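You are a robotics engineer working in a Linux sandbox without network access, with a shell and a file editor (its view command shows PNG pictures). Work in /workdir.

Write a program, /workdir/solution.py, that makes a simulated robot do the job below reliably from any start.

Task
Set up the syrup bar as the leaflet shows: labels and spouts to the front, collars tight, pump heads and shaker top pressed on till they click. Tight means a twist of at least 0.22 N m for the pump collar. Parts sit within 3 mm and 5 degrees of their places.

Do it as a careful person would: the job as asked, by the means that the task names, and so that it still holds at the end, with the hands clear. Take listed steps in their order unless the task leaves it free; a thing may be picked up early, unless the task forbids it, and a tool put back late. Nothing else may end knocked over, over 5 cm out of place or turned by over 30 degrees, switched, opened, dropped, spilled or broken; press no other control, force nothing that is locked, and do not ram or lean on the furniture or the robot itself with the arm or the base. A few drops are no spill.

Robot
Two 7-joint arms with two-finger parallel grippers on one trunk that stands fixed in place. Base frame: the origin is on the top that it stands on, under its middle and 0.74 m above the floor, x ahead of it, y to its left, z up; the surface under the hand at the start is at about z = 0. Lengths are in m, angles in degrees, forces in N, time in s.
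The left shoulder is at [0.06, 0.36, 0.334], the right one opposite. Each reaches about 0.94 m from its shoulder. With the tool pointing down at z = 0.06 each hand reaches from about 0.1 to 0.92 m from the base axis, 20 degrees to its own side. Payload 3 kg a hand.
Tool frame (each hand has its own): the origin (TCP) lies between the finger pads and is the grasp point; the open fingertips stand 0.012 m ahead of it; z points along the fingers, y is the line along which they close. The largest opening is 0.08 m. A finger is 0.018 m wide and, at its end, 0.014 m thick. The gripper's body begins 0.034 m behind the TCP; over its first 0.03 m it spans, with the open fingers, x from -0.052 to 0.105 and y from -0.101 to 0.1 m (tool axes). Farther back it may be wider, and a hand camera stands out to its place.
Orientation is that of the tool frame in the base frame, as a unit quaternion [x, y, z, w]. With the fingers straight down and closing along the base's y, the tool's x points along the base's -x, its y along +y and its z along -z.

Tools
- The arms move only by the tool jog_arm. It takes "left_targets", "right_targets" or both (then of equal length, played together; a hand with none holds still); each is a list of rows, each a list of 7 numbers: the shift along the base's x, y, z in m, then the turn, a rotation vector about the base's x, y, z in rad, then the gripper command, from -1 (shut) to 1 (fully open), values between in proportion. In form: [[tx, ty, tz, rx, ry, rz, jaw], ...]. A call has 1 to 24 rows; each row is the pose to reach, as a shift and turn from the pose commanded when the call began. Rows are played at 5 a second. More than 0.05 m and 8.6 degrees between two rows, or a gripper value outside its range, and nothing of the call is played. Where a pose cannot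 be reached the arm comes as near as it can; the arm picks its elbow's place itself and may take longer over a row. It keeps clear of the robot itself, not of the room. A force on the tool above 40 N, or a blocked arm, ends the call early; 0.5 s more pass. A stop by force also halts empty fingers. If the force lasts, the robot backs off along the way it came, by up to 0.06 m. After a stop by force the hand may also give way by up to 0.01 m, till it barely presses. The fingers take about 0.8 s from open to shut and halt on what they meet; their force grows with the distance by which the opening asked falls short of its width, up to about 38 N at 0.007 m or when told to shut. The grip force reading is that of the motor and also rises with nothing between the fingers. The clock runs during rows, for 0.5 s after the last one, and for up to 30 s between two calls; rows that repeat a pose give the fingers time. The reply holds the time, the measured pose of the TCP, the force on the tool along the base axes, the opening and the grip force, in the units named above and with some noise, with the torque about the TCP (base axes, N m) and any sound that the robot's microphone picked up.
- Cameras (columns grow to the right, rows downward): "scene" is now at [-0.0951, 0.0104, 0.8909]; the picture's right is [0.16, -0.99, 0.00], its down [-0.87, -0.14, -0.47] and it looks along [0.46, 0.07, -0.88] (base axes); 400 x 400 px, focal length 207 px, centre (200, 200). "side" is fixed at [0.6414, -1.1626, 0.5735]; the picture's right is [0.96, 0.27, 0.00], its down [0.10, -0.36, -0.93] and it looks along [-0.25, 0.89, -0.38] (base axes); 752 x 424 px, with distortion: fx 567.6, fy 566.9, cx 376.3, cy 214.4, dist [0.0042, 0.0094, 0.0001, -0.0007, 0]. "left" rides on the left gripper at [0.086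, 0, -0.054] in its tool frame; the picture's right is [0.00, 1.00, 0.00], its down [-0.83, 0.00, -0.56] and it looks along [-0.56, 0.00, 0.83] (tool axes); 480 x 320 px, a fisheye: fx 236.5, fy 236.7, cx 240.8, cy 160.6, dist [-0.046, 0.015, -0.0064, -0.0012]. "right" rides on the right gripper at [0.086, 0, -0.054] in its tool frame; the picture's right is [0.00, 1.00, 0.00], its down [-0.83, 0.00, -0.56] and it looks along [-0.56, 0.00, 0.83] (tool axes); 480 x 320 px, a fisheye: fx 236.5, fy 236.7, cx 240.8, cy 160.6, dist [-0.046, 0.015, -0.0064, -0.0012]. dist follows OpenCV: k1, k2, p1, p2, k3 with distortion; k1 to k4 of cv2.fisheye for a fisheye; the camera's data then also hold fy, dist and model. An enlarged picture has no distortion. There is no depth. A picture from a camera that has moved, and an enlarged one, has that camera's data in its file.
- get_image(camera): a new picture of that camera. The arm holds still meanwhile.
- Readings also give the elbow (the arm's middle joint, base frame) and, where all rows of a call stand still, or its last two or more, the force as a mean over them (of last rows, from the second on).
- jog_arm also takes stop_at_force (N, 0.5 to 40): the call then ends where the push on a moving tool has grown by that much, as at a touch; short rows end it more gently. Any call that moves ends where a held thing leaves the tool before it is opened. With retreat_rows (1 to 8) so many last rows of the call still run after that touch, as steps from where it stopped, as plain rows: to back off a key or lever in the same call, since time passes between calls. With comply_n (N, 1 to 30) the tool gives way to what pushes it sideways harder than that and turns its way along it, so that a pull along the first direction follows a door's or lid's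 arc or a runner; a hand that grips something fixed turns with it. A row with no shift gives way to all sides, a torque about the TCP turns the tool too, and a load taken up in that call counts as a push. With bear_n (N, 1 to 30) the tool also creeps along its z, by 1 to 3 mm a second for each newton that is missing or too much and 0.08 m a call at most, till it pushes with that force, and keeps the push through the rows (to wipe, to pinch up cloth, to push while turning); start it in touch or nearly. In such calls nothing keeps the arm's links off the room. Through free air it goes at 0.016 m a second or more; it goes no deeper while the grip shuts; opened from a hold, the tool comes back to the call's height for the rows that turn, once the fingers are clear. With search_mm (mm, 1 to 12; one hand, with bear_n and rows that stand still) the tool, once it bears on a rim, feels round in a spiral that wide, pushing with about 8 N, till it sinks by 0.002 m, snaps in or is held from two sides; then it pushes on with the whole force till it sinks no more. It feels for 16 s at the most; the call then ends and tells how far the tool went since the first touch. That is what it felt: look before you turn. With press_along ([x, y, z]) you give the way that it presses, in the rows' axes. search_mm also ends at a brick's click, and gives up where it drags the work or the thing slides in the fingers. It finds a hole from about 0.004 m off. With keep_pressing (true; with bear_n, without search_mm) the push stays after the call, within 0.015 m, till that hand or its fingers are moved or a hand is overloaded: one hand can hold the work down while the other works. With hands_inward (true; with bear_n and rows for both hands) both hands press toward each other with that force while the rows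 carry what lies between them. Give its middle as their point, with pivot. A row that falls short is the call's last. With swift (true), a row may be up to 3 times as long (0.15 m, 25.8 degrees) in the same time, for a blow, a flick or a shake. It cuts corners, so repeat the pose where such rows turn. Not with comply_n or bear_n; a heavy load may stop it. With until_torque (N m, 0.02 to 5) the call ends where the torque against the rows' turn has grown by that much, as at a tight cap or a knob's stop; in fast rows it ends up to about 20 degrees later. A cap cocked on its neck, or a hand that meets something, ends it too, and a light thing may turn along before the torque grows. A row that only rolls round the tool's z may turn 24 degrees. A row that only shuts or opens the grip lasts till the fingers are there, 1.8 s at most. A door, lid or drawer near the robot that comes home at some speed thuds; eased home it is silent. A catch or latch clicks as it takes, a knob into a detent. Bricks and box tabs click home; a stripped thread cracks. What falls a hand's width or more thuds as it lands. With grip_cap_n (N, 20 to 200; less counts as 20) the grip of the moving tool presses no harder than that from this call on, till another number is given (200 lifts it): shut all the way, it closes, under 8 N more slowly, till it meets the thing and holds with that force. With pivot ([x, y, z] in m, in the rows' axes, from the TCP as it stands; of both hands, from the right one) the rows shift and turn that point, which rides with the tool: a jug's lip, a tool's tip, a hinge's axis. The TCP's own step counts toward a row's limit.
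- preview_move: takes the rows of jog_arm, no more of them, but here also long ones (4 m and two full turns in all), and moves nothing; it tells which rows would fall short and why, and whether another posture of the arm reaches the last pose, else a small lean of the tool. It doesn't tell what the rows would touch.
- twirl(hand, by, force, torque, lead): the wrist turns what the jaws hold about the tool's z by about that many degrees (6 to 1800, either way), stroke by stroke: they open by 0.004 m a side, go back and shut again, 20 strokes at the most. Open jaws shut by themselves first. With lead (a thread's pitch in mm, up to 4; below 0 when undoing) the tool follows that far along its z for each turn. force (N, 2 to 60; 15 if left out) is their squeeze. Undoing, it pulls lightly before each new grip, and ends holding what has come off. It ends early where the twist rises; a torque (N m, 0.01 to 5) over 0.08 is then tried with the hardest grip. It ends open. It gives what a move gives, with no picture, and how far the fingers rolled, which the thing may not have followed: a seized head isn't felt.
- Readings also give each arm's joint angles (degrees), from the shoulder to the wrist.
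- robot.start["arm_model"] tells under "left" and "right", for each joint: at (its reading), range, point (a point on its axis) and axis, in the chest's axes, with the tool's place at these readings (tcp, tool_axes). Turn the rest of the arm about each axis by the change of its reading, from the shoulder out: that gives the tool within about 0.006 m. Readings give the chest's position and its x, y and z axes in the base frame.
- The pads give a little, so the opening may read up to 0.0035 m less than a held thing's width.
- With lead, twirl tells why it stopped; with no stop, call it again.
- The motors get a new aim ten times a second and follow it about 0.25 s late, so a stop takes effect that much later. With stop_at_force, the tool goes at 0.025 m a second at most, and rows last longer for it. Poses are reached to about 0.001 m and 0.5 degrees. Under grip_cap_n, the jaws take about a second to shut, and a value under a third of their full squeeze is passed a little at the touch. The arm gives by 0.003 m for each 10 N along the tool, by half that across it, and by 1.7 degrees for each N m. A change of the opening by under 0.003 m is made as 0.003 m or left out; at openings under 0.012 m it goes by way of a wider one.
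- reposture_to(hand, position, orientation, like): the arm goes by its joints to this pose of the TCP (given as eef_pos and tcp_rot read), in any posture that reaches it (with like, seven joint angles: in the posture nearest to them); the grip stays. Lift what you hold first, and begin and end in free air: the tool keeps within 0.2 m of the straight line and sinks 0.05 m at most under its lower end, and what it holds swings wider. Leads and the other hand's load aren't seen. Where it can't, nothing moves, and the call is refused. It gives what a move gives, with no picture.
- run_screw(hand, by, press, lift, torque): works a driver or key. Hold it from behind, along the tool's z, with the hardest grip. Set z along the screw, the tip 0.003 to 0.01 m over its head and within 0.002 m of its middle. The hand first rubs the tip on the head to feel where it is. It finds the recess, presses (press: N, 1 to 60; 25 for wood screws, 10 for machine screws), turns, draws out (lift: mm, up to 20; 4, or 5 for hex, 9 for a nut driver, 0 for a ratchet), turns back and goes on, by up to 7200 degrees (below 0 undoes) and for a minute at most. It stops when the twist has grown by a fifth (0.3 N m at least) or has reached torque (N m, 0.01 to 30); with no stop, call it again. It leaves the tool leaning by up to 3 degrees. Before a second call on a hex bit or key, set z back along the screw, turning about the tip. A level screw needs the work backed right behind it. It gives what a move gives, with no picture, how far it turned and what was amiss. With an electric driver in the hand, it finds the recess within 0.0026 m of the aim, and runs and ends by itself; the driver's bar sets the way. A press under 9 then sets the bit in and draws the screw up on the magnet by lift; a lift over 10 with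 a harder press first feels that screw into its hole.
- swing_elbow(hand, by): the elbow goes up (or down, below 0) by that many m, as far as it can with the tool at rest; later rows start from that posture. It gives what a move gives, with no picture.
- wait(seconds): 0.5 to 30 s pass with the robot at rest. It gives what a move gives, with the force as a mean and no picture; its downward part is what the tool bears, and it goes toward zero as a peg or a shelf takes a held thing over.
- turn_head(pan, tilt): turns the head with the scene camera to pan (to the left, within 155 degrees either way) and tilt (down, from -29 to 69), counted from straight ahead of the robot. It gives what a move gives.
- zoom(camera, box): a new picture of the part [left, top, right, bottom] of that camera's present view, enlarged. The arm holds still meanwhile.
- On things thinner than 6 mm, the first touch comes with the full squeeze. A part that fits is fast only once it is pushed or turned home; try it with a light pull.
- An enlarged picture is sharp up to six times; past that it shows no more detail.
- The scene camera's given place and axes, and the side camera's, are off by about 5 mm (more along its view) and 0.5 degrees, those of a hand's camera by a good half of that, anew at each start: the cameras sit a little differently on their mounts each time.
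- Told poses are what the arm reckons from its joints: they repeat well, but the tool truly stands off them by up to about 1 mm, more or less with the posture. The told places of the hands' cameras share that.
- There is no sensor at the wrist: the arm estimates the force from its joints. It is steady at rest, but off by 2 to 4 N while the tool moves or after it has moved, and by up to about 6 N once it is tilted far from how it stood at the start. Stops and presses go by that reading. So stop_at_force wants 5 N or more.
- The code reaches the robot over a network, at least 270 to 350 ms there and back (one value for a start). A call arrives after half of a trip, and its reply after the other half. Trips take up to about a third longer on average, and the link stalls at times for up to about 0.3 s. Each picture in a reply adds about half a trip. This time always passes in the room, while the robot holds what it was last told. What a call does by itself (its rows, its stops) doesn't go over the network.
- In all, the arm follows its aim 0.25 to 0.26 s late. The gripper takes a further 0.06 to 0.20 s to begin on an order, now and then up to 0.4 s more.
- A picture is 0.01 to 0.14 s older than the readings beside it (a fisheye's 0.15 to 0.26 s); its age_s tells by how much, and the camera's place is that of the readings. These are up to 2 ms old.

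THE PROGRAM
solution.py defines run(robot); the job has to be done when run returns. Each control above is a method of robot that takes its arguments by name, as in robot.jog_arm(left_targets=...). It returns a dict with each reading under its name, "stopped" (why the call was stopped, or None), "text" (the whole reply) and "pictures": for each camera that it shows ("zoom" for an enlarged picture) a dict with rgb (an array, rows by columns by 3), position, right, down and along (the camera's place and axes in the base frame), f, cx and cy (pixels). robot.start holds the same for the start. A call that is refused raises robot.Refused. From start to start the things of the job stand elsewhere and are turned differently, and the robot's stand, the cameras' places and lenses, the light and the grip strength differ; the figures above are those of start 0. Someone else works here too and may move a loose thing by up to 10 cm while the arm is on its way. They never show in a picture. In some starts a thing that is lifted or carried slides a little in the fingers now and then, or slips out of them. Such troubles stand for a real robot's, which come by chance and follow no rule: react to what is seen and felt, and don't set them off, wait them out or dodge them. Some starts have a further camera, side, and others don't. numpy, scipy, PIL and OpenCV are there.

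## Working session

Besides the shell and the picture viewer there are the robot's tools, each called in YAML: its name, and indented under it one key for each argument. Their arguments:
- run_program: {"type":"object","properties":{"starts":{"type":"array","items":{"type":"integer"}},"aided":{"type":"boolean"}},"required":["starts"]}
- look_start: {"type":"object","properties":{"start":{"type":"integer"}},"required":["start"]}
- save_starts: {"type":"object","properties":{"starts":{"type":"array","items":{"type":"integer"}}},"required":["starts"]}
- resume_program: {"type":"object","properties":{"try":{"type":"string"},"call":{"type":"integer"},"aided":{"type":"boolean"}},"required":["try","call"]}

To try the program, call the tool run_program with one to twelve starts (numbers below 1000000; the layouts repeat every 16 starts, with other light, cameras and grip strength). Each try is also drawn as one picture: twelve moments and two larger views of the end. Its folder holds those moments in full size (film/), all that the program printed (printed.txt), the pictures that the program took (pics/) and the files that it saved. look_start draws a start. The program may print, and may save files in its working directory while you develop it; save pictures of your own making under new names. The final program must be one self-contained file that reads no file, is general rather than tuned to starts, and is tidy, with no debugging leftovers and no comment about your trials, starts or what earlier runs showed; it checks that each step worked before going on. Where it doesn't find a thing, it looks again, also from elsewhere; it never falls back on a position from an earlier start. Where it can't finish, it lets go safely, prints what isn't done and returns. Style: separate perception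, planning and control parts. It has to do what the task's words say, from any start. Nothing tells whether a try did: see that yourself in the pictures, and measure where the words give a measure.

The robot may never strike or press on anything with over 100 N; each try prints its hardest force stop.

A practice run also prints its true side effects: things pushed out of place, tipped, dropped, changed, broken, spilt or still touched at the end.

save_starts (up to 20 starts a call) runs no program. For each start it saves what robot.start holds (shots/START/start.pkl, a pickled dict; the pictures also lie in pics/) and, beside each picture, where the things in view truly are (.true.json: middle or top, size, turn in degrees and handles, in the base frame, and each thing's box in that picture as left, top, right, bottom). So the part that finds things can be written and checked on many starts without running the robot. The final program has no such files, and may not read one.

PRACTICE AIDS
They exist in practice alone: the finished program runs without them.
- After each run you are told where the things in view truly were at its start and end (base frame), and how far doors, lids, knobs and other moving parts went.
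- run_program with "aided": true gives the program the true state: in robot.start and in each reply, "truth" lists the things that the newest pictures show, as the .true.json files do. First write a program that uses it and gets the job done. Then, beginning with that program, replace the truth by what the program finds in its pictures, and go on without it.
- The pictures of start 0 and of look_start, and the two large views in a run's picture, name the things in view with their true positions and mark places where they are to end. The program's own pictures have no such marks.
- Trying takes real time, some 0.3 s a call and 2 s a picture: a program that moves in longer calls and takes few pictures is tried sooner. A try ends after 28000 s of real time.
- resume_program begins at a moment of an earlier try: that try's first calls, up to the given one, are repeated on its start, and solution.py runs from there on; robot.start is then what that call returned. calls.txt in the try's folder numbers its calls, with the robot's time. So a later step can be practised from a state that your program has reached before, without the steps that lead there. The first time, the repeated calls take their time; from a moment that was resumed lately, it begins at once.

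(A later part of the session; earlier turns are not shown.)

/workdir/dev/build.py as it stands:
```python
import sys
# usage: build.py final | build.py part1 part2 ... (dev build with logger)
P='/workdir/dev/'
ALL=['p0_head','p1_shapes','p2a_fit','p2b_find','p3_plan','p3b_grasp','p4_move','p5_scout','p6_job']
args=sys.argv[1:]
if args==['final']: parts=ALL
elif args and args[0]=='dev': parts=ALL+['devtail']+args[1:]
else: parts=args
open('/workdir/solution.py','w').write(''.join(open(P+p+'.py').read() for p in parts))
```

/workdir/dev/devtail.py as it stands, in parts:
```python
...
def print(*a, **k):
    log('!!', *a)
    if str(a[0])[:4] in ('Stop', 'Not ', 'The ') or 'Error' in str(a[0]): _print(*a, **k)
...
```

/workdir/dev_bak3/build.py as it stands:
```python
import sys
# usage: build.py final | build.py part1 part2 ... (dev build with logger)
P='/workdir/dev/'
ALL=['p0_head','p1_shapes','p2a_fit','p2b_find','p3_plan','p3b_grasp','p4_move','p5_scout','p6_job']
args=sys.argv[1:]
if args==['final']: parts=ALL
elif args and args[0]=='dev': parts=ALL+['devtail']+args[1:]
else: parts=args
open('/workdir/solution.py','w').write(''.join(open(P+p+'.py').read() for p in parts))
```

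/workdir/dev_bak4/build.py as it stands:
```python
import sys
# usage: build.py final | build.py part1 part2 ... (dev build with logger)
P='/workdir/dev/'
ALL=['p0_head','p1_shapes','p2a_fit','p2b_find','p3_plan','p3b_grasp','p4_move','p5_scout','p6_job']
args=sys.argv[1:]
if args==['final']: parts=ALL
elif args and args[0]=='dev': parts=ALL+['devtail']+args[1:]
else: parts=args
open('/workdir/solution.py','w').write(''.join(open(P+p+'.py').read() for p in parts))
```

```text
    def log(*a): print(*a, file=_LOG, flush=True)
                 ~~~~~^^^^^^^^^^^^^^^^^^^^^^^^^^^
  File "solution.py", line 2235, in print
    log('!!', *a)
    ~~~^^^^^^^^^^
  File "solution.py", line 2168, in log
    def log(*a): print(*a, file=_LOG, flush=True)
                 ~~~~~^^^^^^^^^^^^^^^^^^^^^^^^^^^
  File "solution.py", line 2235, in print
    log('!!', *a)
    ~~~^^^^^^^^^^
  File "solution.py", line 2168, in log
    def log(*a): print(*a, file=_LOG, flush=True)
                 ~~~~~^^^^^^^^^^^^^^^^^^^^^^^^^^^
  File "solution.py", line 2235, in print
    log('!!', *a)
    ~~~^^^^^^^^^^
  File "solution.py", line 2168, in log
    def log(*a): print(*a, file=_LOG, flush=True)
                 ~~~~~^^^^^^^^^^^^^^^^^^^^^^^^^^^
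  File "solution.py", line 2235, in print
    log('!!', *a)
    ~~~^^^^^^^^^^
  File "solution.py", line 2168, in log
    def log(*a): print(*a, file=_LOG, flush=True)
                 ~~~~~^^^^^^^^^^^^^^^^^^^^^^^^^^^
  File "solution.py", line 2235, in print
    log('!!', *a)
    ~~~^^^^^^^^^^
  File "solution.py", line 2168, in log
    def log(*a): print(*a, file=_LOG, flush=True)
                 ~~~~~^^^^^^^^^^^^^^^^^^^^^^^^^^^
  File "solution.py", line 2235, in print
    log('!!', *a)
    ~~~^^^^^^^^^^
  File "solution.py", line 2168, in log
    def log(*a): print(*a, file=_LOG, flush=True)
                 ~~~~~^^^^^^^^^^^^^^^^^^^^^^^^^^^
  File "solution.py", line 2235, in print
    log('!!', *a)
    ~~~^^^^^^^^^^
  File "solution.py", line 2168, in log
    def log(*a): print(*a, file=_LOG, flush=True)
                 ~~~~~^^^^^^^^^^^^^^^^^^^^^^^^^^^
  File "solution.py", line 2235, in print
    log('!!', *a)
    ~~~^^^^^^^^^^
  File "solution.py", line 2168, in log
    def log(*a): print(*a, file=_LOG, flush=True)
                 ~~~~~^^^^^^^^^^^^^^^^^^^^^^^^^^^
  File "solution.py", line 2235, in print
    log('!!', *a)
    ~~~^^^^^^^^^^
  File "solution.py", line 2168, in log
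    def log(*a): print(*a, file=_LOG, flush=True)
                 ~~~~~^^^^^^^^^^^^^^^^^^^^^^^^^^^
  File "solution.py", line 2235, in print
    log('!!', *a)
    ~~~^^^^^^^^^^
  File "solution.py", line 2168, in log
    def log(*a): print(*a, file=_LOG, flush=True)
                 ~~~~~^^^^^^^^^^^^^^^^^^^^^^^^^^^
  File "solution.py", line 2235, in print
    log('!!', *a)
    ~~~^^^^^^^^^^
RecursionError: maximum recursion depth exceeded

start 106: the program crashed; ended at 3 s after 1 calls; force stops 0; side effects: none; picture: runs/026_start106/film.png
truly, at the start (base frame, m): syrup stand middle [0.458, 0.037, 0.022], turned -92.0 degrees; drip trough middle [0.259, 0.094, 0.01], turned -105.0 degrees; cake batter syrup flask middle [0.512, 0.362, 0.068], turned 174.0 degrees; pump middle [0.532, -0.244, 0.084], turned -119.0 degrees; chocolate syrup flask middle [0.079, 0.177, 0.068], turned -5.0 degrees; pump middle [0.507, -0.29, 0.084], turned -119.0 degrees; raspberry syrup flask middle [0.231, 0.532, 0.068], turned -90.0 degrees; pump middle [0.482, -0.335, 0.084], turned -119.0 degrees; mint syrup flask middle [0.416, 0.416, 0.068], turned -146.0 degrees; pump middle [0.456, -0.381, 0.084], turned -119.0 degrees; sprinkle shaker middle [0.447, 0.499, 0.034], turned 43.0 degrees; pump collar middle [0.25, -0.192, 0.009], turned -105.0 degrees; pump head middle [0.335, -0.135, 0.011], turned -3.0 degrees; pump collar middle [0.16, -0.136, 0.009], turned -84.0 degrees; pump head middle [0.33, -0.265, 0.011], turned 8.0 degrees; pump collar middle [0.121, -0.248, 0.009], turned 109.0 degrees
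truly, at the end (base frame, m): syrup stand middle [0.458, 0.037, 0.022], turned -92.0 degrees; drip trough middle [0.259, 0.094, 0.01], turned -105.0 degrees; cake batter syrup flask middle [0.512, 0.362, 0.068], turned 174.0 degrees; pump middle [0.532, -0.244, 0.084], turned -119.0 degrees; chocolate syrup flask middle [0.079, 0.177, 0.068], turned -5.0 degrees; pump middle [0.507, -0.29, 0.084], turned -119.0 degrees; raspberry syrup flask middle [0.231, 0.532, 0.068], turned -90.0 degrees; pump middle [0.482, -0.335, 0.084], turned -119.0 degrees; mint syrup flask middle [0.416, 0.416, 0.068], turned -146.0 degrees; pump middle [0.456, -0.381, 0.084], turned -119.0 degrees; sprinkle shaker middle [0.447, 0.499, 0.034], turned 43.0 degrees; pump collar middle [0.25, -0.192, 0.009], turned -105.0 degrees; pump head middle [0.335, -0.135, 0.011], turned -3.0 degrees; pump collar middle [0.16, -0.136, 0.009], turned -84.0 degrees; pump head middle [0.33, -0.265, 0.011], turned 8.0 degrees; pump collar middle [0.121, -0.248, 0.009], turned 109.0 degrees
e 2235, in print
    log('!!', *a)
    ~~~^^^^^^^^^^
  File "solution.py", line 2168, in log
    def log(*a): print(*a, file=_LOG, flush=True)
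                 ~~~~~^^^^^^^^^^^^^^^^^^^^^^^^^^^
  File "solution.py", line 2235, in print
    log('!!', *a)
    ~~~^^^^^^^^^^
  File "solution.py", line 2168, in log
    def log(*a): print(*a, file=_LOG, flush=True)
                 ~~~~~^^^^^^^^^^^^^^^^^^^^^^^^^^^
  File "solution.py", line 2235, in print
    log('!!', *a)
    ~~~^^^^^^^^^^
  File "solution.py", line 2168, in log
    def log(*a): print(*a, file=_LOG, flush=True)
                 ~~~~~^^^^^^^^^^^^^^^^^^^^^^^^^^^
  File "solution.py", line 2235, in print
    log('!!', *a)
    ~~~^^^^^^^^^^
  File "solution.py", line 2168, in log
    def log(*a): print(*a, file=_LOG, flush=True)
                 ~~~~~^^^^^^^^^^^^^^^^^^^^^^^^^^^
  File "solution.py", line 2235, in print
    log('!!', *a)
    ~~~^^^^^^^^^^
  File "solution.py", line 2168, in log
    def log(*a): print(*a, file=_LOG, flush=True)
                 ~~~~~^^^^^^^^^^^^^^^^^^^^^^^^^^^
  File "solution.py", line 2235, in print
    log('!!', *a)
    ~~~^^^^^^^^^^
  File "solution.py", line 2168, in log
    def log(*a): print(*a, file=_LOG, flush=True)
                 ~~~~~^^^^^^^^^^^^^^^^^^^^^^^^^^^
  File "solution.py", line 2235, in print
    log('!!', *a)
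    ~~~^^^^^^^^^^
  File "solution.py", line 2168, in log
    def log(*a): print(*a, file=_LOG, flush=True)
                 ~~~~~^^^^^^^^^^^^^^^^^^^^^^^^^^^
  File "solution.py", line 2235, in print
    log('!!', *a)
    ~~~^^^^^^^^^^
  File "solution.py", line 2168, in log
    def log(*a): print(*a, file=_LOG, flush=True)
                 ~~~~~^^^^^^^^^^^^^^^^^^^^^^^^^^^
  File "solution.py", line 2235, in print
    log('!!', *a)
    ~~~^^^^^^^^^^
  File "solution.py", line 2168, in log
    def log(*a): print(*a, file=_LOG, flush=True)
                 ~~~~~^^^^^^^^^^^^^^^^^^^^^^^^^^^
  File "solution.py", line 2235, in print
    log('!!', *a)
    ~~~^^^^^^^^^^
  File "solution.py", line 2168, in log
    def log(*a): print(*a, file=_LOG, flush=True)
                 ~~~~~^^^^^^^^^^^^^^^^^^^^^^^^^^^
  File "solution.py", line 2235, in print
    log('!!', *a)
    ~~~^^^^^^^^^^
  File "solution.py", line 2168, in log
    def log(*a): print(*a, file=_LOG, flush=True)
                 ~~~~~^^^^^^^^^^^^^^^^^^^^^^^^^^^
  File "solution.py", line 2235, in print
    log('!!', *a)
    ~~~^^^^^^^^^^
RecursionError: maximum recursion depth exceeded

start 107: the program crashed; ended at 4 s after 1 calls; force stops 0; side effects: none; picture: runs/026_start107/film.png
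truly, at the start (base frame, m): syrup stand middle [0.397, -0.128, 0.022], turned -90.0 degrees; drip trough middle [0.213, -0.107, 0.01], turned -85.0 degrees; cake batter syrup flask middle [0.447, 0.121, 0.068], turned 172.0 degrees; pump middle [0.471, -0.422, 0.084], turned -88.0 degrees; chocolate syrup flask middle [0.498, 0.209, 0.068], turned -7.0 degrees; pump middle [0.473, -0.474, 0.084], turned -88.0 degrees; raspberry syrup flask middle [0.044, 0.152, 0.068], turned 91.0 degrees; pump middle [0.475, -0.526, 0.084], turned -88.0 degrees; mint syrup flask middle [0.122, -0.082, 0.068], turned 25.0 degrees; pump middle [0.477, -0.578, 0.084], turned -88.0 degrees; sprinkle shaker middle [0.337, 0.173, 0.034], turned -111.0 degrees; pump collar middle [0.217, -0.365, 0.009], turned -93.0 degrees; pump head middle [0.381, -0.379, 0.011], turned -10.0 degrees; pump collar middle [0.316, -0.378, 0.009], turned -162.0 degrees; pump head middle [0.329, -0.512, 0.011], turned 85.0 degrees; pump collar middle [0.226, -0.482, 0.009], turned -86.0 degrees
truly, at the end (base frame, m): syrup stand middle [0.397, -0.128, 0.022], turned -90.0 degrees; drip trough middle [0.213, -0.107, 0.01], turned -85.0 degrees; cake batter syrup flask middle [0.447, 0.121, 0.068], turned 172.0 degrees; pump middle [0.471, -0.422, 0.084], turned -88.0 degrees; chocolate syrup flask middle [0.498, 0.209, 0.068], turned -7.0 degrees; pump middle [0.473, -0.474, 0.084], turned -88.0 degrees; raspberry syrup flask middle [0.044, 0.152, 0.068], turned 91.0 degrees; pump middle [0.475, -0.526, 0.084], turned -88.0 degrees; mint syrup flask middle [0.122, -0.082, 0.068], turned 25.0 degrees; pump middle [0.477, -0.578, 0.084], turned -88.0 degrees; sprinkle shaker middle [0.337, 0.173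, 0.034], turned -111.0 degrees; pump collar middle [0.217, -0.365, 0.009], turned -93.0 degrees; pump head middle [0.381, -0.379, 0.011], turned -10.0 degrees; pump collar middle [0.316, -0.378, 0.009], turned -162.0 degrees; pump head middle [0.329, -0.512, 0.011], turned 85.0 degrees; pump collar middle [0.226, -0.482, 0.009], turned -86.0 degrees
e 2235, in print
    log('!!', *a)
    ~~~^^^^^^^^^^
  File "solution.py", line 2168, in log
    def log(*a): print(*a, file=_LOG, flush=True)
                 ~~~~~^^^^^^^^^^^^^^^^^^^^^^^^^^^
  File "solution.py", line 2235, in print
    log('!!', *a)
    ~~~^^^^^^^^^^
  File "solution.py", line 2168, in log
    def log(*a): print(*a, file=_LOG, flush=True)
                 ~~~~~^^^^^^^^^^^^^^^^^^^^^^^^^^^
  File "solution.py", line 2235, in print
    log('!!', *a)
    ~~~^^^^^^^^^^
  File "solution.py", line 2168, in log
    def log(*a): print(*a, file=_LOG, flush=True)
                 ~~~~~^^^^^^^^^^^^^^^^^^^^^^^^^^^
  File "solution.py", line 2235, in print
    log('!!', *a)
    ~~~^^^^^^^^^^
  File "solution.py", line 2168, in log
    def log(*a): print(*a, file=_LOG, flush=True)
                 ~~~~~^^^^^^^^^^^^^^^^^^^^^^^^^^^
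  File "solution.py", line 2235, in print
    log('!!', *a)
    ~~~^^^^^^^^^^
  File "solution.py", line 2168, in log
    def log(*a): print(*a, file=_LOG, flush=True)
                 ~~~~~^^^^^^^^^^^^^^^^^^^^^^^^^^^
  File "solution.py", line 2235, in print
    log('!!', *a)
    ~~~^^^^^^^^^^
  File "solution.py", line 2168, in log
    def log(*a): print(*a, file=_LOG, flush=True)
                 ~~~~~^^^^^^^^^^^^^^^^^^^^^^^^^^^
  File "solution.py", line 2235, in print
    log('!!', *a)
    ~~~^^^^^^^^^^
  File "solution.py", line 2168, in log
    def log(*a): print(*a, file=_LOG, flush=True)
                 ~~~~~^^^^^^^^^^^^^^^^^^^^^^^^^^^
  File "solution.py", line 2235, in print
    log('!!', *a)
    ~~~^^^^^^^^^^
  File "solution.py", line 2168, in log
    def log(*a): print(*a, file=_LOG, flush=True)
                 ~~~~~^^^^^^^^^^^^^^^^^^^^^^^^^^^
  File "solution.py", line 2235, in print
    log('!!', *a)
    ~~~^^^^^^^^^^
  File "solution.py", line 2168, in log
    def log(*a): print(*a, file=_LOG, flush=True)
                 ~~~~~^^^^^^^^^^^^^^^^^^^^^^^^^^^
  File "solution.py", line 2235, in print
    log('!!', *a)
    ~~~^^^^^^^^^^
  File "solution.py", line 2168, in log
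    def log(*a): print(*a, file=_LOG, flush=True)
                 ~~~~~^^^^^^^^^^^^^^^^^^^^^^^^^^^
  File "solution.py", line 2235, in print
    log('!!', *a)
    ~~~^^^^^^^^^^
  File "solution.py", line 2168, in log
    def log(*a): print(*a, file=_LOG, flush=True)
                 ~~~~~^^^^^^^^^^^^^^^^^^^^^^^^^^^
  File "solution.py", line 2235, in print
    log('!!', *a)
    ~~~^^^^^^^^^^
RecursionError: maximum recursion depth exceeded

start 110: the program crashed; ended at 4 s after 1 calls; force stops 0; side effects: none; picture: runs/026_start110/film.png
truly, at the start (base frame, m): syrup stand middle [0.378, -0.075, 0.022], turned -90.0 degrees; drip trough middle [0.251, -0.058, 0.01], turned -88.0 degrees; cake batter syrup flask middle [0.495, -0.035, 0.068], turned 30.0 degrees; pump middle [0.443, -0.345, 0.084], turned -96.0 degrees; chocolate syrup flask middle [0.492, 0.285, 0.068], turned 163.0 degrees; pump middle [0.437, -0.397, 0.084], turned -96.0 degrees; raspberry syrup flask middle [0.432, 0.184, 0.068], turned 113.0 degrees; pump middle [0.432, -0.448, 0.084], turned -96.0 degrees; mint syrup flask middle [0.165, 0.008, 0.068], turned -1.0 degrees; pump middle [0.426, -0.5, 0.084], turned -96.0 degrees; sprinkle shaker middle [0.332, 0.301, 0.034], turned -86.0 degrees; pump collar middle [0.275, -0.254, 0.009], turned -105.0 degrees; pump head middle [0.334, -0.321, 0.011], turned 1.0 degrees; pump collar middle [0.272, -0.408, 0.009], turned -68.0 degrees; pump head middle [0.204, -0.397, 0.011], turned -7.0 degrees; pump collar middle [0.234, -0.495, 0.009], turned -83.0 degrees
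truly, at the end (base frame, m): syrup stand middle [0.378, -0.075, 0.022], turned -90.0 degrees; drip trough middle [0.251, -0.058, 0.01], turned -88.0 degrees; cake batter syrup flask middle [0.495, -0.035, 0.068], turned 30.0 degrees; pump middle [0.443, -0.345, 0.084], turned -96.0 degrees; chocolate syrup flask middle [0.492, 0.285, 0.068], turned 163.0 degrees; pump middle [0.437, -0.397, 0.084], turned -96.0 degrees; raspberry syrup flask middle [0.432, 0.184, 0.068], turned 113.0 degrees; pump middle [0.432, -0.448, 0.084], turned -96.0 degrees; mint syrup flask middle [0.165, 0.008, 0.068], turned -1.0 degrees; pump middle [0.426, -0.5, 0.084], turned -96.0 degrees; sprinkle shaker middle [0.332, 0.301, 0.034], turned -86.0 degrees; pump collar middle [0.275, -0.254, 0.009], turned -105.0 degrees; pump head middle [0.334, -0.321, 0.011], turned 1.0 degrees; pump collar middle [0.272, -0.408, 0.009], turned -68.0 degrees; pump head middle [0.204, -0.397, 0.011], turned -7.0 degrees; pump collar middle [0.234, -0.495, 0.009], turned -83.0 degrees
e 2235, in print
    log('!!', *a)
    ~~~^^^^^^^^^^
  File "solution.py", line 2168, in log
    def log(*a): print(*a, file=_LOG, flush=True)
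                 ~~~~~^^^^^^^^^^^^^^^^^^^^^^^^^^^
  File "solution.py", line 2235, in print
    log('!!', *a)
    ~~~^^^^^^^^^^
  File "solution.py", line 2168, in log
    def log(*a): print(*a, file=_LOG, flush=True)
                 ~~~~~^^^^^^^^^^^^^^^^^^^^^^^^^^^
  File "solution.py", line 2235, in print
    log('!!', *a)
    ~~~^^^^^^^^^^
  File "solution.py", line 2168, in log
    def log(*a): print(*a, file=_LOG, flush=True)
                 ~~~~~^^^^^^^^^^^^^^^^^^^^^^^^^^^
  File "solution.py", line 2235, in print
    log('!!', *a)
    ~~~^^^^^^^^^^
  File "solution.py", line 2168, in log
    def log(*a): print(*a, file=_LOG, flush=True)
                 ~~~~~^^^^^^^^^^^^^^^^^^^^^^^^^^^
  File "solution.py", line 2235, in print
    log('!!', *a)
    ~~~^^^^^^^^^^
  File "solution.py", line 2168, in log
    def log(*a): print(*a, file=_LOG, flush=True)
                 ~~~~~^^^^^^^^^^^^^^^^^^^^^^^^^^^
  File "solution.py", line 2235, in print
    log('!!', *a)
    ~~~^^^^^^^^^^
  File "solution.py", line 2168, in log
    def log(*a): print(*a, file=_LOG, flush=True)
                 ~~~~~^^^^^^^^^^^^^^^^^^^^^^^^^^^
  File "solution.py", line 2235, in print
    log('!!', *a)
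    ~~~^^^^^^^^^^
  File "solution.py", line 2168, in log
    def log(*a): print(*a, file=_LOG, flush=True)
                 ~~~~~^^^^^^^^^^^^^^^^^^^^^^^^^^^
  File "solution.py", line 2235, in print
    log('!!', *a)
    ~~~^^^^^^^^^^
  File "solution.py", line 2168, in log
    def log(*a): print(*a, file=_LOG, flush=True)
                 ~~~~~^^^^^^^^^^^^^^^^^^^^^^^^^^^
  File "solution.py", line 2235, in print
    log('!!', *a)
    ~~~^^^^^^^^^^
  File "solution.py", line 2168, in log
    def log(*a): print(*a, file=_LOG, flush=True)
                 ~~~~~^^^^^^^^^^^^^^^^^^^^^^^^^^^
  File "solution.py", line 2235, in print
    log('!!', *a)
    ~~~^^^^^^^^^^
  File "solution.py", line 2168, in log
    def log(*a): print(*a, file=_LOG, flush=True)
                 ~~~~~^^^^^^^^^^^^^^^^^^^^^^^^^^^
  File "solution.py", line 2235, in print
    log('!!', *a)
    ~~~^^^^^^^^^^
  File "solution.py", line 2168, in log
    def log(*a): print(*a, file=_LOG, flush=True)
                 ~~~~~^^^^^^^^^^^^^^^^^^^^^^^^^^^
  File "solution.py", line 2235, in print
    log('!!', *a)
    ~~~^^^^^^^^^^
RecursionError: maximum recursion depth exceeded

start 111: the program crashed; ended at 4 s after 1 calls; force stops 0; side effects: none; picture: runs/026_start111/film.png
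truly, at the start (base frame, m): syrup stand middle [0.407, 0.092, 0.022], turned -82.0 degrees; drip trough middle [0.275, 0.081, 0.01], turned -93.0 degrees; cake batter syrup flask middle [0.62, 0.496, 0.068], turned 163.0 degrees; pump middle [0.528, -0.222, 0.084], turned -87.0 degrees; chocolate syrup flask middle [0.145, 0.198, 0.068], turned 92.0 degrees; pump middle [0.53, -0.274, 0.084], turned -87.0 degrees; raspberry syrup flask middle [0.354, 0.567, 0.068], turned -9.0 degrees; pump middle [0.532, -0.326, 0.084], turned -87.0 degrees; mint syrup flask middle [0.461, 0.391, 0.068], turned 84.0 degrees; pump middle [0.535, -0.378, 0.084], turned -87.0 degrees; sprinkle shaker middle [0.341, 0.388, 0.034], turned -135.0 degrees; pump collar middle [0.245, -0.128, 0.009], turned -78.0 degrees; pump head middle [0.345, -0.184, 0.011], turned 6.0 degrees; pump collar middle [0.247, -0.202, 0.009], turned -101.0 degrees; pump head middle [0.435, -0.285, 0.011], turned -47.0 degrees; pump collar middle [0.185, -0.278, 0.009], turned -93.0 degrees
truly, at the end (base frame, m): syrup stand middle [0.407, 0.092, 0.022], turned -82.0 degrees; drip trough middle [0.275, 0.081, 0.01], turned -93.0 degrees; cake batter syrup flask middle [0.62, 0.496, 0.068], turned 163.0 degrees; pump middle [0.528, -0.222, 0.084], turned -87.0 degrees; chocolate syrup flask middle [0.145, 0.198, 0.068], turned 92.0 degrees; pump middle [0.53, -0.274, 0.084], turned -87.0 degrees; raspberry syrup flask middle [0.354, 0.567, 0.068], turned -9.0 degrees; pump middle [0.532, -0.326, 0.084], turned -87.0 degrees; mint syrup flask middle [0.461, 0.391, 0.068], turned 84.0 degrees; pump middle [0.535, -0.378, 0.084], turned -87.0 degrees; sprinkle shaker middle [0.341, 0.388, 0.034], turned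 -135.0 degrees; pump collar middle [0.245, -0.128, 0.009], turned -78.0 degrees; pump head middle [0.345, -0.184, 0.011], turned 6.0 degrees; pump collar middle [0.247, -0.202, 0.009], turned -101.0 degrees; pump head middle [0.435, -0.285, 0.011], turned -47.0 degrees; pump collar middle [0.185, -0.278, 0.009], turned -93.0 degrees
e 2235, in print
    log('!!', *a)
    ~~~^^^^^^^^^^
  File "solution.py", line 2168, in log
    def log(*a): print(*a, file=_LOG, flush=True)
                 ~~~~~^^^^^^^^^^^^^^^^^^^^^^^^^^^
  File "solution.py", line 2235, in print
    log('!!', *a)
    ~~~^^^^^^^^^^
  File "solution.py", line 2168, in log
    def log(*a): print(*a, file=_LOG, flush=True)
                 ~~~~~^^^^^^^^^^^^^^^^^^^^^^^^^^^
  File "solution.py", line 2235, in print
    log('!!', *a)
    ~~~^^^^^^^^^^
  File "solution.py", line 2168, in log
    def log(*a): print(*a, file=_LOG, flush=True)
                 ~~~~~^^^^^^^^^^^^^^^^^^^^^^^^^^^
  File "solution.py", line 2235, in print
    log('!!', *a)
    ~~~^^^^^^^^^^
  File "solution.py", line 2168, in log
    def log(*a): print(*a, file=_LOG, flush=True)
                 ~~~~~^^^^^^^^^^^^^^^^^^^^^^^^^^^
  File "solution.py", line 2235, in print
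    log('!!', *a)
    ~~~^^^^^^^^^^
  File "solution.py", line 2168, in log
    def log(*a): print(*a, file=_LOG, flush=True)
                 ~~~~~^^^^^^^^^^^^^^^^^^^^^^^^^^^
  File "solution.py", line 2235, in print
    log('!!', *a)
    ~~~^^^^^^^^^^
  File "solution.py", line 2168, in log
    def log(*a): print(*a, file=_LOG, flush=True)
                 ~~~~~^^^^^^^^^^^^^^^^^^^^^^^^^^^
  File "solution.py", line 2235, in print
    log('!!', *a)
    ~~~^^^^^^^^^^
  File "solution.py", line 2168, in log
    def log(*a): print(*a, file=_LOG, flush=True)
                 ~~~~~^^^^^^^^^^^^^^^^^^^^^^^^^^^
  File "solution.py", line 2235, in print
    log('!!', *a)
    ~~~^^^^^^^^^^
  File "solution.py", line 2168, in log
    def log(*a): print(*a, file=_LOG, flush=True)
                 ~~~~~^^^^^^^^^^^^^^^^^^^^^^^^^^^
  File "solution.py", line 2235, in print
    log('!!', *a)
    ~~~^^^^^^^^^^
  File "solution.py", line 2168, in log
    def log(*a): print(*a, file=_LOG, flush=True)
                 ~~~~~^^^^^^^^^^^^^^^^^^^^^^^^^^^
  File "solution.py", line 2235, in print
    log('!!', *a)
    ~~~^^^^^^^^^^
  File "solution.py", line 2168, in log
    def log(*a): print(*a, file=_LOG, flush=True)
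                 ~~~~~^^^^^^^^^^^^^^^^^^^^^^^^^^^
  File "solution.py", line 2235, in print
    log('!!', *a)
    ~~~^^^^^^^^^^
  File "solution.py", line 2168, in log
    def log(*a): print(*a, file=_LOG, flush=True)
                 ~~~~~^^^^^^^^^^^^^^^^^^^^^^^^^^^
  File "solution.py", line 2235, in print
    log('!!', *a)
    ~~~^^^^^^^^^^
RecursionError: maximum recursion depth exceeded
```

```bash
cd /workdir; sed -i 's/^def log(\*a): print(\*a, file=_LOG, flush=True)/def log(*a): _LOG.write(" ".join(map(str, a)) + "\\n"); _LOG.flush()/' dev/devtail.py; grep -n "^def log" dev/devtail.py; python3 dev/build.py dev x1; cat > dev/smoke.py <<'EOF'
# offline smoke test of solution.py: a fake robot that refuses everything
import pickle,os,sys,tempfile
os.chdir(tempfile.mkdtemp()); g={}; exec(compile(open('/workdir/solution.py').read(),'solution.py','exec'),g)
class R:
    start=pickle.load(open('/workdir/shots/0/start.pkl','rb'))
    class Refused(Exception): pass
    def __getattr__(s,n):
        def f(**k): raise R.Refused('no')
        return f
g['run'](R())
if os.path.exists('log.txt'): print(open('log.txt').read()[-300:])
EOF
timeout 300 python3 dev/smoke.py 2>&1 | tail -8 | cut -c1-300
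```

```text
7:def log(*a): _LOG.write(" ".join(map(str, a)) + "\n"); _LOG.flush()
Stopped: the table could not be surveyed.
Not done, or not confirmed: drip trough, cake batter flask, chocolate flask, raspberry flask, mint flask, pump of the cake batter flask, pump of the chocolate flask, pump of the raspberry flask, pump of the mint flask, collar of the cake batter flask, collar of the chocolate flask, collar of the ras
pump of the mint flask, collar of the cake batter flask, collar of the chocolate flask, collar of the raspberry flask, collar of the mint flask, head of the cake batter flask, head of the chocolate flask, head of the raspberry flask, head of the mint flask, sprinkle shaker, shaker top.
REAL 0 cpu 1
```

run_program:
  starts: [96,97,100,101,102,103,104,105]
  aided: true

```text
start 96: the program ran to its end; ended at 216 s after 110 calls; force stops 0; side effects: sb trough is still touched; picture: runs/027_start96/film.png
truly, at the start (base frame, m): syrup stand middle [0.432, 0.036, 0.022], turned -90.0 degrees; drip trough middle [0.323, 0.05, 0.01], turned -90.0 degrees; cake batter syrup flask middle [0.605, 0.294, 0.068], turned 87.0 degrees; pump middle [0.488, -0.253, 0.084], turned -92.0 degrees; chocolate syrup flask middle [0.335, 0.304, 0.068], turned 155.0 degrees; pump middle [0.487, -0.305, 0.084], turned -92.0 degrees; raspberry syrup flask middle [0.313, 0.541, 0.068], turned 54.0 degrees; pump middle [0.485, -0.357, 0.084], turned -92.0 degrees; mint syrup flask middle [0.101, 0.201, 0.068], turned -18.0 degrees; pump middle [0.483, -0.409, 0.084], turned -92.0 degrees; sprinkle shaker middle [0.417, 0.443, 0.034], turned -180.0 degrees; pump collar middle [0.208, -0.178, 0.009], turned -122.0 degrees; pump head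 middle [0.353, -0.217, 0.011], turned -10.0 degrees; pump collar middle [0.259, -0.303, 0.009], turned -68.0 degrees; pump head middle [0.384, -0.378, 0.011], turned 140.0 degrees; pump collar middle [0.179, -0.299, 0.009], turned -75.0 degrees
truly, at the end (base frame, m): syrup stand middle [0.432, 0.035, 0.022], turned -90.0 degrees; drip trough middle [0.4, 0.077, 0.058], turned -90.0 degrees; cake batter syrup flask middle [0.605, 0.294, 0.068], turned 87.0 degrees; pump middle [0.488, -0.253, 0.084], turned -92.0 degrees; chocolate syrup flask middle [0.335, 0.304, 0.068], turned 155.0 degrees; pump middle [0.487, -0.305, 0.084], turned -92.0 degrees; raspberry syrup flask middle [0.313, 0.541, 0.068], turned 54.0 degrees; pump middle [0.485, -0.357, 0.084], turned -92.0 degrees; mint syrup flask middle [0.101, 0.201, 0.068], turned -18.0 degrees; pump middle [0.483, -0.409, 0.084], turned -92.0 degrees; sprinkle shaker middle [0.417, 0.443, 0.034], turned -180.0 degrees; pump collar middle [0.208, -0.178, 0.009], turned -122.0 degrees; pump head middle [0.353, -0.217, 0.011], turned -10.0 degrees; pump collar middle [0.259, -0.303, 0.009], turned -68.0 degrees; pump head middle [0.384, -0.378, 0.011], turned 140.0 degrees; pump collar middle [0.179, -0.299, 0.009], turned -75.0 degrees
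^^^^^^^^^^^^^^^^
  File "solution.py", line 1277, in reaches
    crowded = apart(paths[0][0], self.body.arms[OTHER[hand]].base) < 0.35
                    ~~~~~^^^
IndexError: list index out of range

start 97: the program ran to its end; ended at 1399 s after 586 calls; force stops 0; side effects: none; picture: runs/027_start97/film.png
truly, at the start (base frame, m): syrup stand middle [0.387, -0.157, 0.022], turned -89.0 degrees; drip trough middle [0.269, -0.099, 0.01], turned -87.0 degrees; cake batter syrup flask middle [0.112, 0.227, 0.068], turned -179.0 degrees; pump middle [0.536, -0.434, 0.084], turned -119.0 degrees; chocolate syrup flask middle [0.483, 0.3, 0.068], turned 24.0 degrees; pump middle [0.511, -0.48, 0.084], turned -119.0 degrees; raspberry syrup flask middle [0.478, 0.111, 0.068], turned -178.0 degrees; pump middle [0.486, -0.525, 0.084], turned -119.0 degrees; mint syrup flask middle [0.19, -0.003, 0.068], turned -14.0 degrees; pump middle [0.461, -0.571, 0.084], turned -119.0 degrees; sprinkle shaker middle [0.235, 0.3, 0.034], turned 130.0 degrees; pump collar middle [0.19, -0.337, 0.009], turned -99.0 degrees; pump head middle [0.335, -0.4, 0.011], turned 70.0 degrees; pump collar middle [0.241, -0.42, 0.009], turned -69.0 degrees; pump head middle [0.365, -0.509, 0.011], turned 27.0 degrees; pump collar middle [0.169, -0.524, 0.009], turned 147.0 degrees
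truly, at the end (base frame, m): syrup stand middle [0.387, -0.157, 0.022], turned -89.0 degrees; drip trough middle [0.352, -0.12, 0.026], turned -89.0 degrees; cake batter syrup flask middle [0.41, -0.004, 0.084], turned -88.0 degrees; pump middle [0.41, -0.004, 0.113], turned -99.0 degrees; chocolate syrup flask middle [0.412, -0.079, 0.084], turned -89.0 degrees; pump middle [0.412, -0.079, 0.113], turned -59.0 degrees; raspberry syrup flask middle [0.413, -0.156, 0.084], turned -88.0 degrees; pump middle [0.413, -0.156, 0.113], turned -59.0 degrees; mint syrup flask middle [0.414, -0.233, 0.084], turned -88.0 degrees; pump middle [0.415, -0.233, 0.113], turned -59.0 degrees; sprinkle shaker middle [0.417, -0.308, 0.05], turned 101.0 degrees; pump collar middle [0.413, -0.156, 0.147], turned -158.0 degrees; pump head middle [0.393, -0.156, 0.191], turned -89.0 degrees; pump collar middle [0.412, -0.079, 0.147], turned -112.0 degrees; pump head middle [0.394, -0.233, 0.191], turned -88.0 degrees; pump collar middle [0.414, -0.233, 0.147], turned -135.0 degrees
The syrup bar is set up.

start 100: the program ran to its end; ended at 265 s after 128 calls; force stops 0; side effects: sb trough is still touched; picture: runs/027_start100/film.png
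truly, at the start (base frame, m): syrup stand middle [0.435, -0.06, 0.022], turned -92.0 degrees; drip trough middle [0.296, -0.017, 0.01], turned -93.0 degrees; cake batter syrup flask middle [0.456, 0.334, 0.068], turned 88.0 degrees; pump middle [0.469, -0.329, 0.084], turned -96.0 degrees; chocolate syrup flask middle [0.494, 0.224, 0.068], turned -153.0 degrees; pump middle [0.463, -0.381, 0.084], turned -96.0 degrees; raspberry syrup flask middle [0.5, 0.438, 0.068], turned -49.0 degrees; pump middle [0.458, -0.433, 0.084], turned -96.0 degrees; mint syrup flask middle [0.343, 0.293, 0.068], turned 107.0 degrees; pump middle [0.453, -0.484, 0.084], turned -96.0 degrees; sprinkle shaker middle [0.327, 0.408, 0.034], turned -61.0 degrees; pump collar middle [0.185, -0.288, 0.009], turned -116.0 degrees; pump head middle [0.351, -0.298, 0.011], turned 111.0 degrees; pump collar middle [0.248, -0.316, 0.009], turned -99.0 degrees; pump head middle [0.355, -0.383, 0.011], turned 33.0 degrees; pump collar middle [0.206, -0.429, 0.009], turned -69.0 degrees
truly, at the end (base frame, m): syrup stand middle [0.435, -0.06, 0.022], turned -92.0 degrees; drip trough middle [0.403, -0.024, 0.061], turned -92.0 degrees; cake batter syrup flask middle [0.456, 0.334, 0.068], turned 88.0 degrees; pump middle [0.469, -0.329, 0.084], turned -96.0 degrees; chocolate syrup flask middle [0.494, 0.224, 0.068], turned -153.0 degrees; pump middle [0.463, -0.381, 0.084], turned -96.0 degrees; raspberry syrup flask middle [0.5, 0.438, 0.068], turned -49.0 degrees; pump middle [0.458, -0.433, 0.084], turned -96.0 degrees; mint syrup flask middle [0.343, 0.293, 0.068], turned 107.0 degrees; pump middle [0.453, -0.484, 0.084], turned -96.0 degrees; sprinkle shaker middle [0.327, 0.408,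 0.034], turned -61.0 degrees; pump collar middle [0.185, -0.288, 0.009], turned -116.0 degrees; pump head middle [0.351, -0.298, 0.011], turned 111.0 degrees; pump collar middle [0.248, -0.316, 0.009], turned -99.0 degrees; pump head middle [0.355, -0.383, 0.011], turned 33.0 degrees; pump collar middle [0.206, -0.429, 0.009], turned -69.0 degrees
^^^^^^^^^^^^^^^^
  File "solution.py", line 1277, in reaches
    crowded = apart(paths[0][0], self.body.arms[OTHER[hand]].base) < 0.35
                    ~~~~~^^^
IndexError: list index out of range

start 101: the program ran to its end; ended at 508 s after 255 calls; force stops 0; side effects: none; picture: runs/027_start101/film.png
truly, at the start (base frame, m): syrup stand middle [0.38, -0.05, 0.022], turned -89.0 degrees; drip trough middle [0.508, 0.028, 0.01], turned -99.0 degrees; cake batter syrup flask middle [0.436, 0.245, 0.068], turned -175.0 degrees; pump middle [0.482, -0.354, 0.084], turned -105.0 degrees; chocolate syrup flask middle [0.506, 0.471, 0.068], turned 173.0 degrees; pump middle [0.469, -0.404, 0.084], turned -105.0 degrees; raspberry syrup flask middle [0.498, 0.348, 0.068], turned -135.0 degrees; pump middle [0.455, -0.455, 0.084], turned -105.0 degrees; mint syrup flask middle [0.208, 0.011, 0.068], turned 123.0 degrees; pump middle [0.442, -0.505, 0.084], turned -105.0 degrees; sprinkle shaker middle [0.229, 0.412, 0.034], turned -48.0 degrees; pump collar middle [0.168, -0.248, 0.009], turned 109.0 degrees; pump head middle [0.328, -0.306, 0.011], turned -11.0 degrees; pump collar middle [0.227, -0.219, 0.009], turned -91.0 degrees; pump head middle [0.349, -0.4, 0.011], turned -20.0 degrees; pump collar middle [0.232, -0.449, 0.009], turned -94.0 degrees
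truly, at the end (base frame, m): syrup stand middle [0.38, -0.05, 0.022], turned -89.0 degrees; drip trough middle [0.346, -0.013, 0.026], turned -89.0 degrees; cake batter syrup flask middle [0.404, 0.103, 0.084], turned -89.0 degrees; pump middle [0.404, 0.102, 0.113], turned -30.0 degrees; chocolate syrup flask middle [0.405, 0.027, 0.084], turned -89.0 degrees; pump middle [0.469, -0.404, 0.084], turned -117.0 degrees; raspberry syrup flask middle [0.405, -0.05, 0.084], turned -90.0 degrees; pump middle [0.404, 0.027, 0.113], turned -30.0 degrees; mint syrup flask middle [0.406, -0.125, 0.084], turned -89.0 degrees; pump middle [0.404, -0.05, 0.113], turned -60.0 degrees; sprinkle shaker middle [0.229, 0.412, 0.034], turned -48.0 degrees; pump collar middle [0.168, -0.248, 0.009], turned 109.0 degrees; pump head middle [0.328, -0.306, 0.011], turned -11.0 degrees; pump collar middle [0.227, -0.219, 0.009], turned -91.0 degrees; pump head middle [0.349, -0.4, 0.011], turned -20.0 degrees; pump collar middle [0.232, -0.449, 0.009], turned -94.0 degrees
Stopped: the pump of the mint flask could not be fitted.
Not done, or not confirmed: pump of the mint flask, collar of the cake batter flask, collar of the chocolate flask, collar of the raspberry flask, collar of the mint flask, head of the cake batter flask, head of the chocolate flask, head of the raspberry flask, head of the mint flask, sprinkle shaker, shaker top.

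start 102: the program ran to its end; ended at 444 s after 201 calls; force stops 0; side effects: sb trough is still touched; picture: runs/027_start102/film.png
truly, at the start (base frame, m): syrup stand middle [0.367, -0.011, 0.022], turned -87.0 degrees; drip trough middle [0.174, -0.002, 0.01], turned 54.0 degrees; cake batter syrup flask middle [0.355, 0.255, 0.068], turned -160.0 degrees; pump middle [0.416, -0.355, 0.084], turned -62.0 degrees; chocolate syrup flask middle [0.583, 0.41, 0.068], turned -24.0 degrees; pump middle [0.441, -0.401, 0.084], turned -62.0 degrees; raspberry syrup flask middle [0.489, 0.021, 0.068], turned 53.0 degrees; pump middle [0.465, -0.447, 0.084], turned -62.0 degrees; mint syrup flask middle [0.513, 0.26, 0.068], turned -8.0 degrees; pump middle [0.49, -0.493, 0.084], turned -62.0 degrees; sprinkle shaker middle [0.346, 0.335, 0.034], turned -76.0 degrees; pump collar middle [0.136, -0.214, 0.009], turned 123.0 degrees; pump head middle [0.311, -0.269, 0.011], turned -3.0 degrees; pump collar middle [0.223, -0.34, 0.009], turned -136.0 degrees; pump head middle [0.328, -0.381, 0.011], turned -6.0 degrees; pump collar middle [0.227, -0.413, 0.009], turned -62.0 degrees
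truly, at the end (base frame, m): syrup stand middle [0.366, -0.011, 0.022], turned -87.0 degrees; drip trough middle [0.333, 0.015, 0.059], turned 92.0 degrees; cake batter syrup flask middle [0.355, 0.255, 0.068], turned -160.0 degrees; pump middle [0.416, -0.355, 0.084], turned -62.0 degrees; chocolate syrup flask middle [0.583, 0.41, 0.068], turned -24.0 degrees; pump middle [0.441, -0.401, 0.084], turned -62.0 degrees; raspberry syrup flask middle [0.489, 0.021, 0.068], turned 53.0 degrees; pump middle [0.465, -0.447, 0.084], turned -62.0 degrees; mint syrup flask middle [0.513, 0.26, 0.068], turned -8.0 degrees; pump middle [0.49, -0.493, 0.084], turned -62.0 degrees; sprinkle shaker middle [0.346, 0.335, 0.034], turned -76.0 degrees; pump collar middle [0.136, -0.214, 0.009], turned 123.0 degrees; pump head middle [0.311, -0.269, 0.011], turned -3.0 degrees; pump collar middle [0.223, -0.34, 0.009], turned -136.0 degrees; pump head middle [0.328, -0.381, 0.011], turned -6.0 degrees; pump collar middle [0.227, -0.413, 0.009], turned -62.0 degrees
^^^^^^^^^^^^^^^^
  File "solution.py", line 1277, in reaches
    crowded = apart(paths[0][0], self.body.arms[OTHER[hand]].base) < 0.35
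                    ~~~~~^^^
IndexError: list index out of range

start 103: the program ran to its end; ended at 136 s after 42 calls; force stops 0; side effects: none; picture: runs/027_start103/film.png
truly, at the start (base frame, m): syrup stand middle [0.389, 0.16, 0.022], turned -90.0 degrees; drip trough middle [0.179, 0.23, 0.01], turned -89.0 degrees; cake batter syrup flask middle [0.506, 0.184, 0.068], turned -155.0 degrees; pump middle [0.43, -0.134, 0.084], turned -58.0 degrees; chocolate syrup flask middle [0.274, 0.189, 0.068], turned -130.0 degrees; pump middle [0.457, -0.179, 0.084], turned -58.0 degrees; raspberry syrup flask middle [0.331, 0.42, 0.068], turned -6.0 degrees; pump middle [0.485, -0.223, 0.084], turned -58.0 degrees; mint syrup flask middle [0.193, 0.654, 0.068], turned -87.0 degrees; pump middle [0.512, -0.267, 0.084], turned -58.0 degrees; sprinkle shaker middle [0.367, 0.597, 0.034], turned -129.0 degrees; pump collar middle [0.233, -0.081, 0.009], turned -65.0 degrees; pump head middle [0.336, -0.086, 0.011], turned 5.0 degrees; pump collar middle [0.152, -0.124, 0.009], turned -118.0 degrees; pump head middle [0.322, -0.19, 0.011], turned -19.0 degrees; pump collar middle [0.196, -0.207, 0.009], turned -69.0 degrees
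truly, at the end (base frame, m): syrup stand middle [0.389, 0.16, 0.022], turned -90.0 degrees; drip trough middle [0.179, 0.23, 0.01], turned -89.0 degrees; cake batter syrup flask middle [0.506, 0.184, 0.068], turned -155.0 degrees; pump middle [0.43, -0.134, 0.084], turned -58.0 degrees; chocolate syrup flask middle [0.274, 0.189, 0.068], turned -130.0 degrees; pump middle [0.457, -0.179, 0.084], turned -58.0 degrees; raspberry syrup flask middle [0.331, 0.42, 0.068], turned -6.0 degrees; pump middle [0.485, -0.223, 0.084], turned -58.0 degrees; mint syrup flask middle [0.193, 0.654, 0.068], turned -87.0 degrees; pump middle [0.512, -0.267, 0.084], turned -58.0 degrees; sprinkle shaker middle [0.367, 0.597, 0.034], turned -129.0 degrees; pump collar middle [0.233, -0.081, 0.009], turned -65.0 degrees; pump head middle [0.336, -0.086, 0.011], turned 5.0 degrees; pump collar middle [0.152, -0.124, 0.009], turned -118.0 degrees; pump head middle [0.322, -0.19, 0.011], turned -19.0 degrees; pump collar middle [0.196, -0.207, 0.009], turned -69.0 degrees
Stopped: the drip trough could not be fitted.
Not done, or not confirmed: drip trough, cake batter flask, chocolate flask, raspberry flask, mint flask, pump of the cake batter flask, pump of the chocolate flask, pump of the raspberry flask, pump of the mint flask, collar of the cake batter flask, collar of the chocolate flask, collar of the raspberry flask, collar of the mint flask, head of the cake batter flask, head of the chocolate flask, head of the raspberry flask, head of the mint flask, sprinkle shaker, shaker top.

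start 104: the program ran to its end; ended at 205 s after 86 calls; force stops 0; side effects: sb trough is still touched; picture: runs/027_start104/film.png
truly, at the start (base frame, m): syrup stand middle [0.414, 0.186, 0.022], turned -88.0 degrees; drip trough middle [0.205, 0.177, 0.01], turned 53.0 degrees; cake batter syrup flask middle [0.176, 0.468, 0.068], turned -122.0 degrees; pump middle [0.433, -0.099, 0.084], turned -93.0 degrees; chocolate syrup flask middle [0.357, 0.484, 0.068], turned -156.0 degrees; pump middle [0.431, -0.151, 0.084], turned -93.0 degrees; raspberry syrup flask middle [0.631, 0.452, 0.068], turned 32.0 degrees; pump middle [0.428, -0.203, 0.084], turned -93.0 degrees; mint syrup flask middle [0.528, 0.451, 0.068], turned 110.0 degrees; pump middle [0.426, -0.255, 0.084], turned -93.0 degrees; sprinkle shaker middle [0.375, 0.628, 0.034], turned -87.0 degrees; pump collar middle [0.151, -0.005, 0.009], turned -55.0 degrees; pump head middle [0.347, -0.102, 0.011], turned 13.0 degrees; pump collar middle [0.185, -0.084, 0.009], turned -36.0 degrees; pump head middle [0.345, -0.194, 0.011], turned -9.0 degrees; pump collar middle [0.137, -0.208, 0.009], turned -126.0 degrees
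truly, at the end (base frame, m): syrup stand middle [0.414, 0.186, 0.022], turned -88.0 degrees; drip trough middle [0.38, 0.228, 0.061], turned -88.0 degrees; cake batter syrup flask middle [0.176, 0.468, 0.068], turned -122.0 degrees; pump middle [0.433, -0.099, 0.084], turned -93.0 degrees; chocolate syrup flask middle [0.357, 0.484, 0.068], turned -156.0 degrees; pump middle [0.431, -0.151, 0.084], turned -93.0 degrees; raspberry syrup flask middle [0.631, 0.452, 0.068], turned 32.0 degrees; pump middle [0.428, -0.203, 0.084], turned -93.0 degrees; mint syrup flask middle [0.528, 0.451, 0.068], turned 110.0 degrees; pump middle [0.426, -0.255, 0.084], turned -93.0 degrees; sprinkle shaker middle [0.375, 0.628, 0.034], turned -87.0 degrees; pump collar middle [0.151, -0.005, 0.009], turned -55.0 degrees; pump head middle [0.347, -0.102, 0.011], turned 13.0 degrees; pump collar middle [0.185, -0.084, 0.009], turned -36.0 degrees; pump head middle [0.345, -0.194, 0.011], turned -9.0 degrees; pump collar middle [0.137, -0.208, 0.009], turned -126.0 degrees
^^^^^^^^^^^^^^^^
  File "solution.py", line 1277, in reaches
    crowded = apart(paths[0][0], self.body.arms[OTHER[hand]].base) < 0.35
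                    ~~~~~^^^
IndexError: list index out of range

start 105: the program ran to its end; ended at 2746 s after 1279 calls; force stops 0; side effects: none; picture: runs/027_start105/film.png
truly, at the start (base frame, m): syrup stand middle [0.422, -0.047, 0.022], turned -95.0 degrees; drip trough middle [0.189, 0.004, 0.01], turned -136.0 degrees; cake batter syrup flask middle [0.187, 0.348, 0.068], turned -8.0 degrees; pump middle [0.48, -0.364, 0.084], turned -116.0 degrees; chocolate syrup flask middle [0.507, 0.201, 0.068], turned 85.0 degrees; pump middle [0.458, -0.41, 0.084], turned -116.0 degrees; raspberry syrup flask middle [0.485, 0.35, 0.068], turned 156.0 degrees; pump middle [0.435, -0.457, 0.084], turned -116.0 degrees; mint syrup flask middle [0.395, 0.287, 0.068], turned 138.0 degrees; pump middle [0.413, -0.504, 0.084], turned -116.0 degrees; sprinkle shaker middle [0.379, 0.421, 0.034], turned 52.0 degrees; pump collar middle [0.145, -0.218, 0.009], turned 96.0 degrees; pump head middle [0.333, -0.298, 0.011], turned 4.0 degrees; pump collar middle [0.192, -0.291, 0.009], turned -72.0 degrees; pump head middle [0.336, -0.402, 0.011], turned 2.0 degrees; pump collar middle [0.234, -0.404, 0.009], turned -103.0 degrees
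truly, at the end (base frame, m): syrup stand middle [0.422, -0.047, 0.022], turned -95.0 degrees; drip trough middle [0.391, -0.007, 0.026], turned -95.0 degrees; cake batter syrup flask middle [0.46, 0.102, 0.084], turned -93.0 degrees; pump middle [0.459, 0.102, 0.113], turned -94.0 degrees; chocolate syrup flask middle [0.453, 0.027, 0.084], turned -94.0 degrees; pump middle [0.453, 0.027, 0.113], turned -64.0 degrees; raspberry syrup flask middle [0.447, -0.05, 0.084], turned -93.0 degrees; pump middle [0.447, -0.049, 0.113], turned -69.0 degrees; mint syrup flask middle [0.441, -0.125, 0.084], turned -93.0 degrees; pump middle [0.441, -0.125, 0.113], turned -64.0 degrees; sprinkle shaker middle [0.44, 0.422, 0.022], turned 29.0 degrees; pump collar middle [0.46, 0.102, 0.147], turned 171.0 degrees; pump head middle [0.427, -0.047, 0.191], turned -95.0 degrees; pump collar middle [0.447, -0.05, 0.147], turned -116.0 degrees; pump head middle [0.421, -0.124, 0.191], turned -94.0 degrees; pump collar middle [0.441, -0.125, 0.147], turned -90.0 degrees
Stopped: the sprinkle shaker could not be fitted.
Not done, or not confirmed: sprinkle shaker, shaker top.
```

```bash
cd /workdir; for s in 96 97 100 101 102 103 104 105; do echo "--- $s"; grep "^!!\|TRUTH\|thud" runs/027_start$s/log.txt | cut -c1-130 | uniq -c | head -14; done
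```

```text
--- 96
      2 !! drip trough: the drip trough does not go in
      1 !! ^^^^^^^^^^^^^^^^
--- 97
      1    #322 TRUTH new place pump collar [0.219, -0.001, 0.009] -161.0 0
      1 !! The syrup bar is set up.
--- 100
      2 !! drip trough: the drip trough does not go in
      1 !! ^^^^^^^^^^^^^^^^
--- 101
      1 !! cake batter flask: the hand did not get through
      1 !! pump of the chocolate flask: the hand did not get through
     10 !! pump of the mint flask: the pump is out of reach
      1 !! Stopped: the pump of the mint flask could not be fitted.
      1 !! Not done, or not confirmed: pump of the mint flask, collar of the cake batter flask, collar of the chocolate flask, collar of t
--- 102
      2 !! drip trough: the drip trough does not go in
      1 !! ^^^^^^^^^^^^^^^^
--- 103
     10 !! drip trough: the drip trough is out of reach
      1 !! Stopped: the drip trough could not be fitted.
      1 !! Not done, or not confirmed: drip trough, cake batter flask, chocolate flask, raspberry flask, mint flask, pump of the cake batt
--- 104
      2 !! drip trough: the drip trough does not go in
      1 !! ^^^^^^^^^^^^^^^^
--- 105
      1 !! cake batter flask: the hand did not get through
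      1 !! collar of the chocolate flask: the arm stopped on its way: stopped (left hand): the arm was blocked (arm near the other arm); t
      1 !! collar of the chocolate flask: there is no way to get there
      1    #336 TRUTH new place pump collar [0.26, 0.0, 0.009] -162.0 0
      1    #524 TRUTH new place sprinkle shaker [0.437, 0.425, 0.025] 31.0 88
      1 !! sprinkle shaker: the arm stopped on its way: stopped (left hand): the held thing left the tool; the commanded pose is now the m
      1 !! sprinkle shaker: a sprinkle shaker is not to be found
      1 !! sprinkle shaker: the arm stopped on its way: stopped (left hand): the arm was blocked (arm near the other arm); the commanded p
      1 !! sprinkle shaker: a sprinkle shaker is not to be found
      1 !! sprinkle shaker: the sprinkle shaker is not where it was
      5 !! sprinkle shaker: a sprinkle shaker is not to be found
      1 !! Stopped: the sprinkle shaker could not be fitted.
      1 !! Not done, or not confirmed: sprinkle shaker, shaker top.
```

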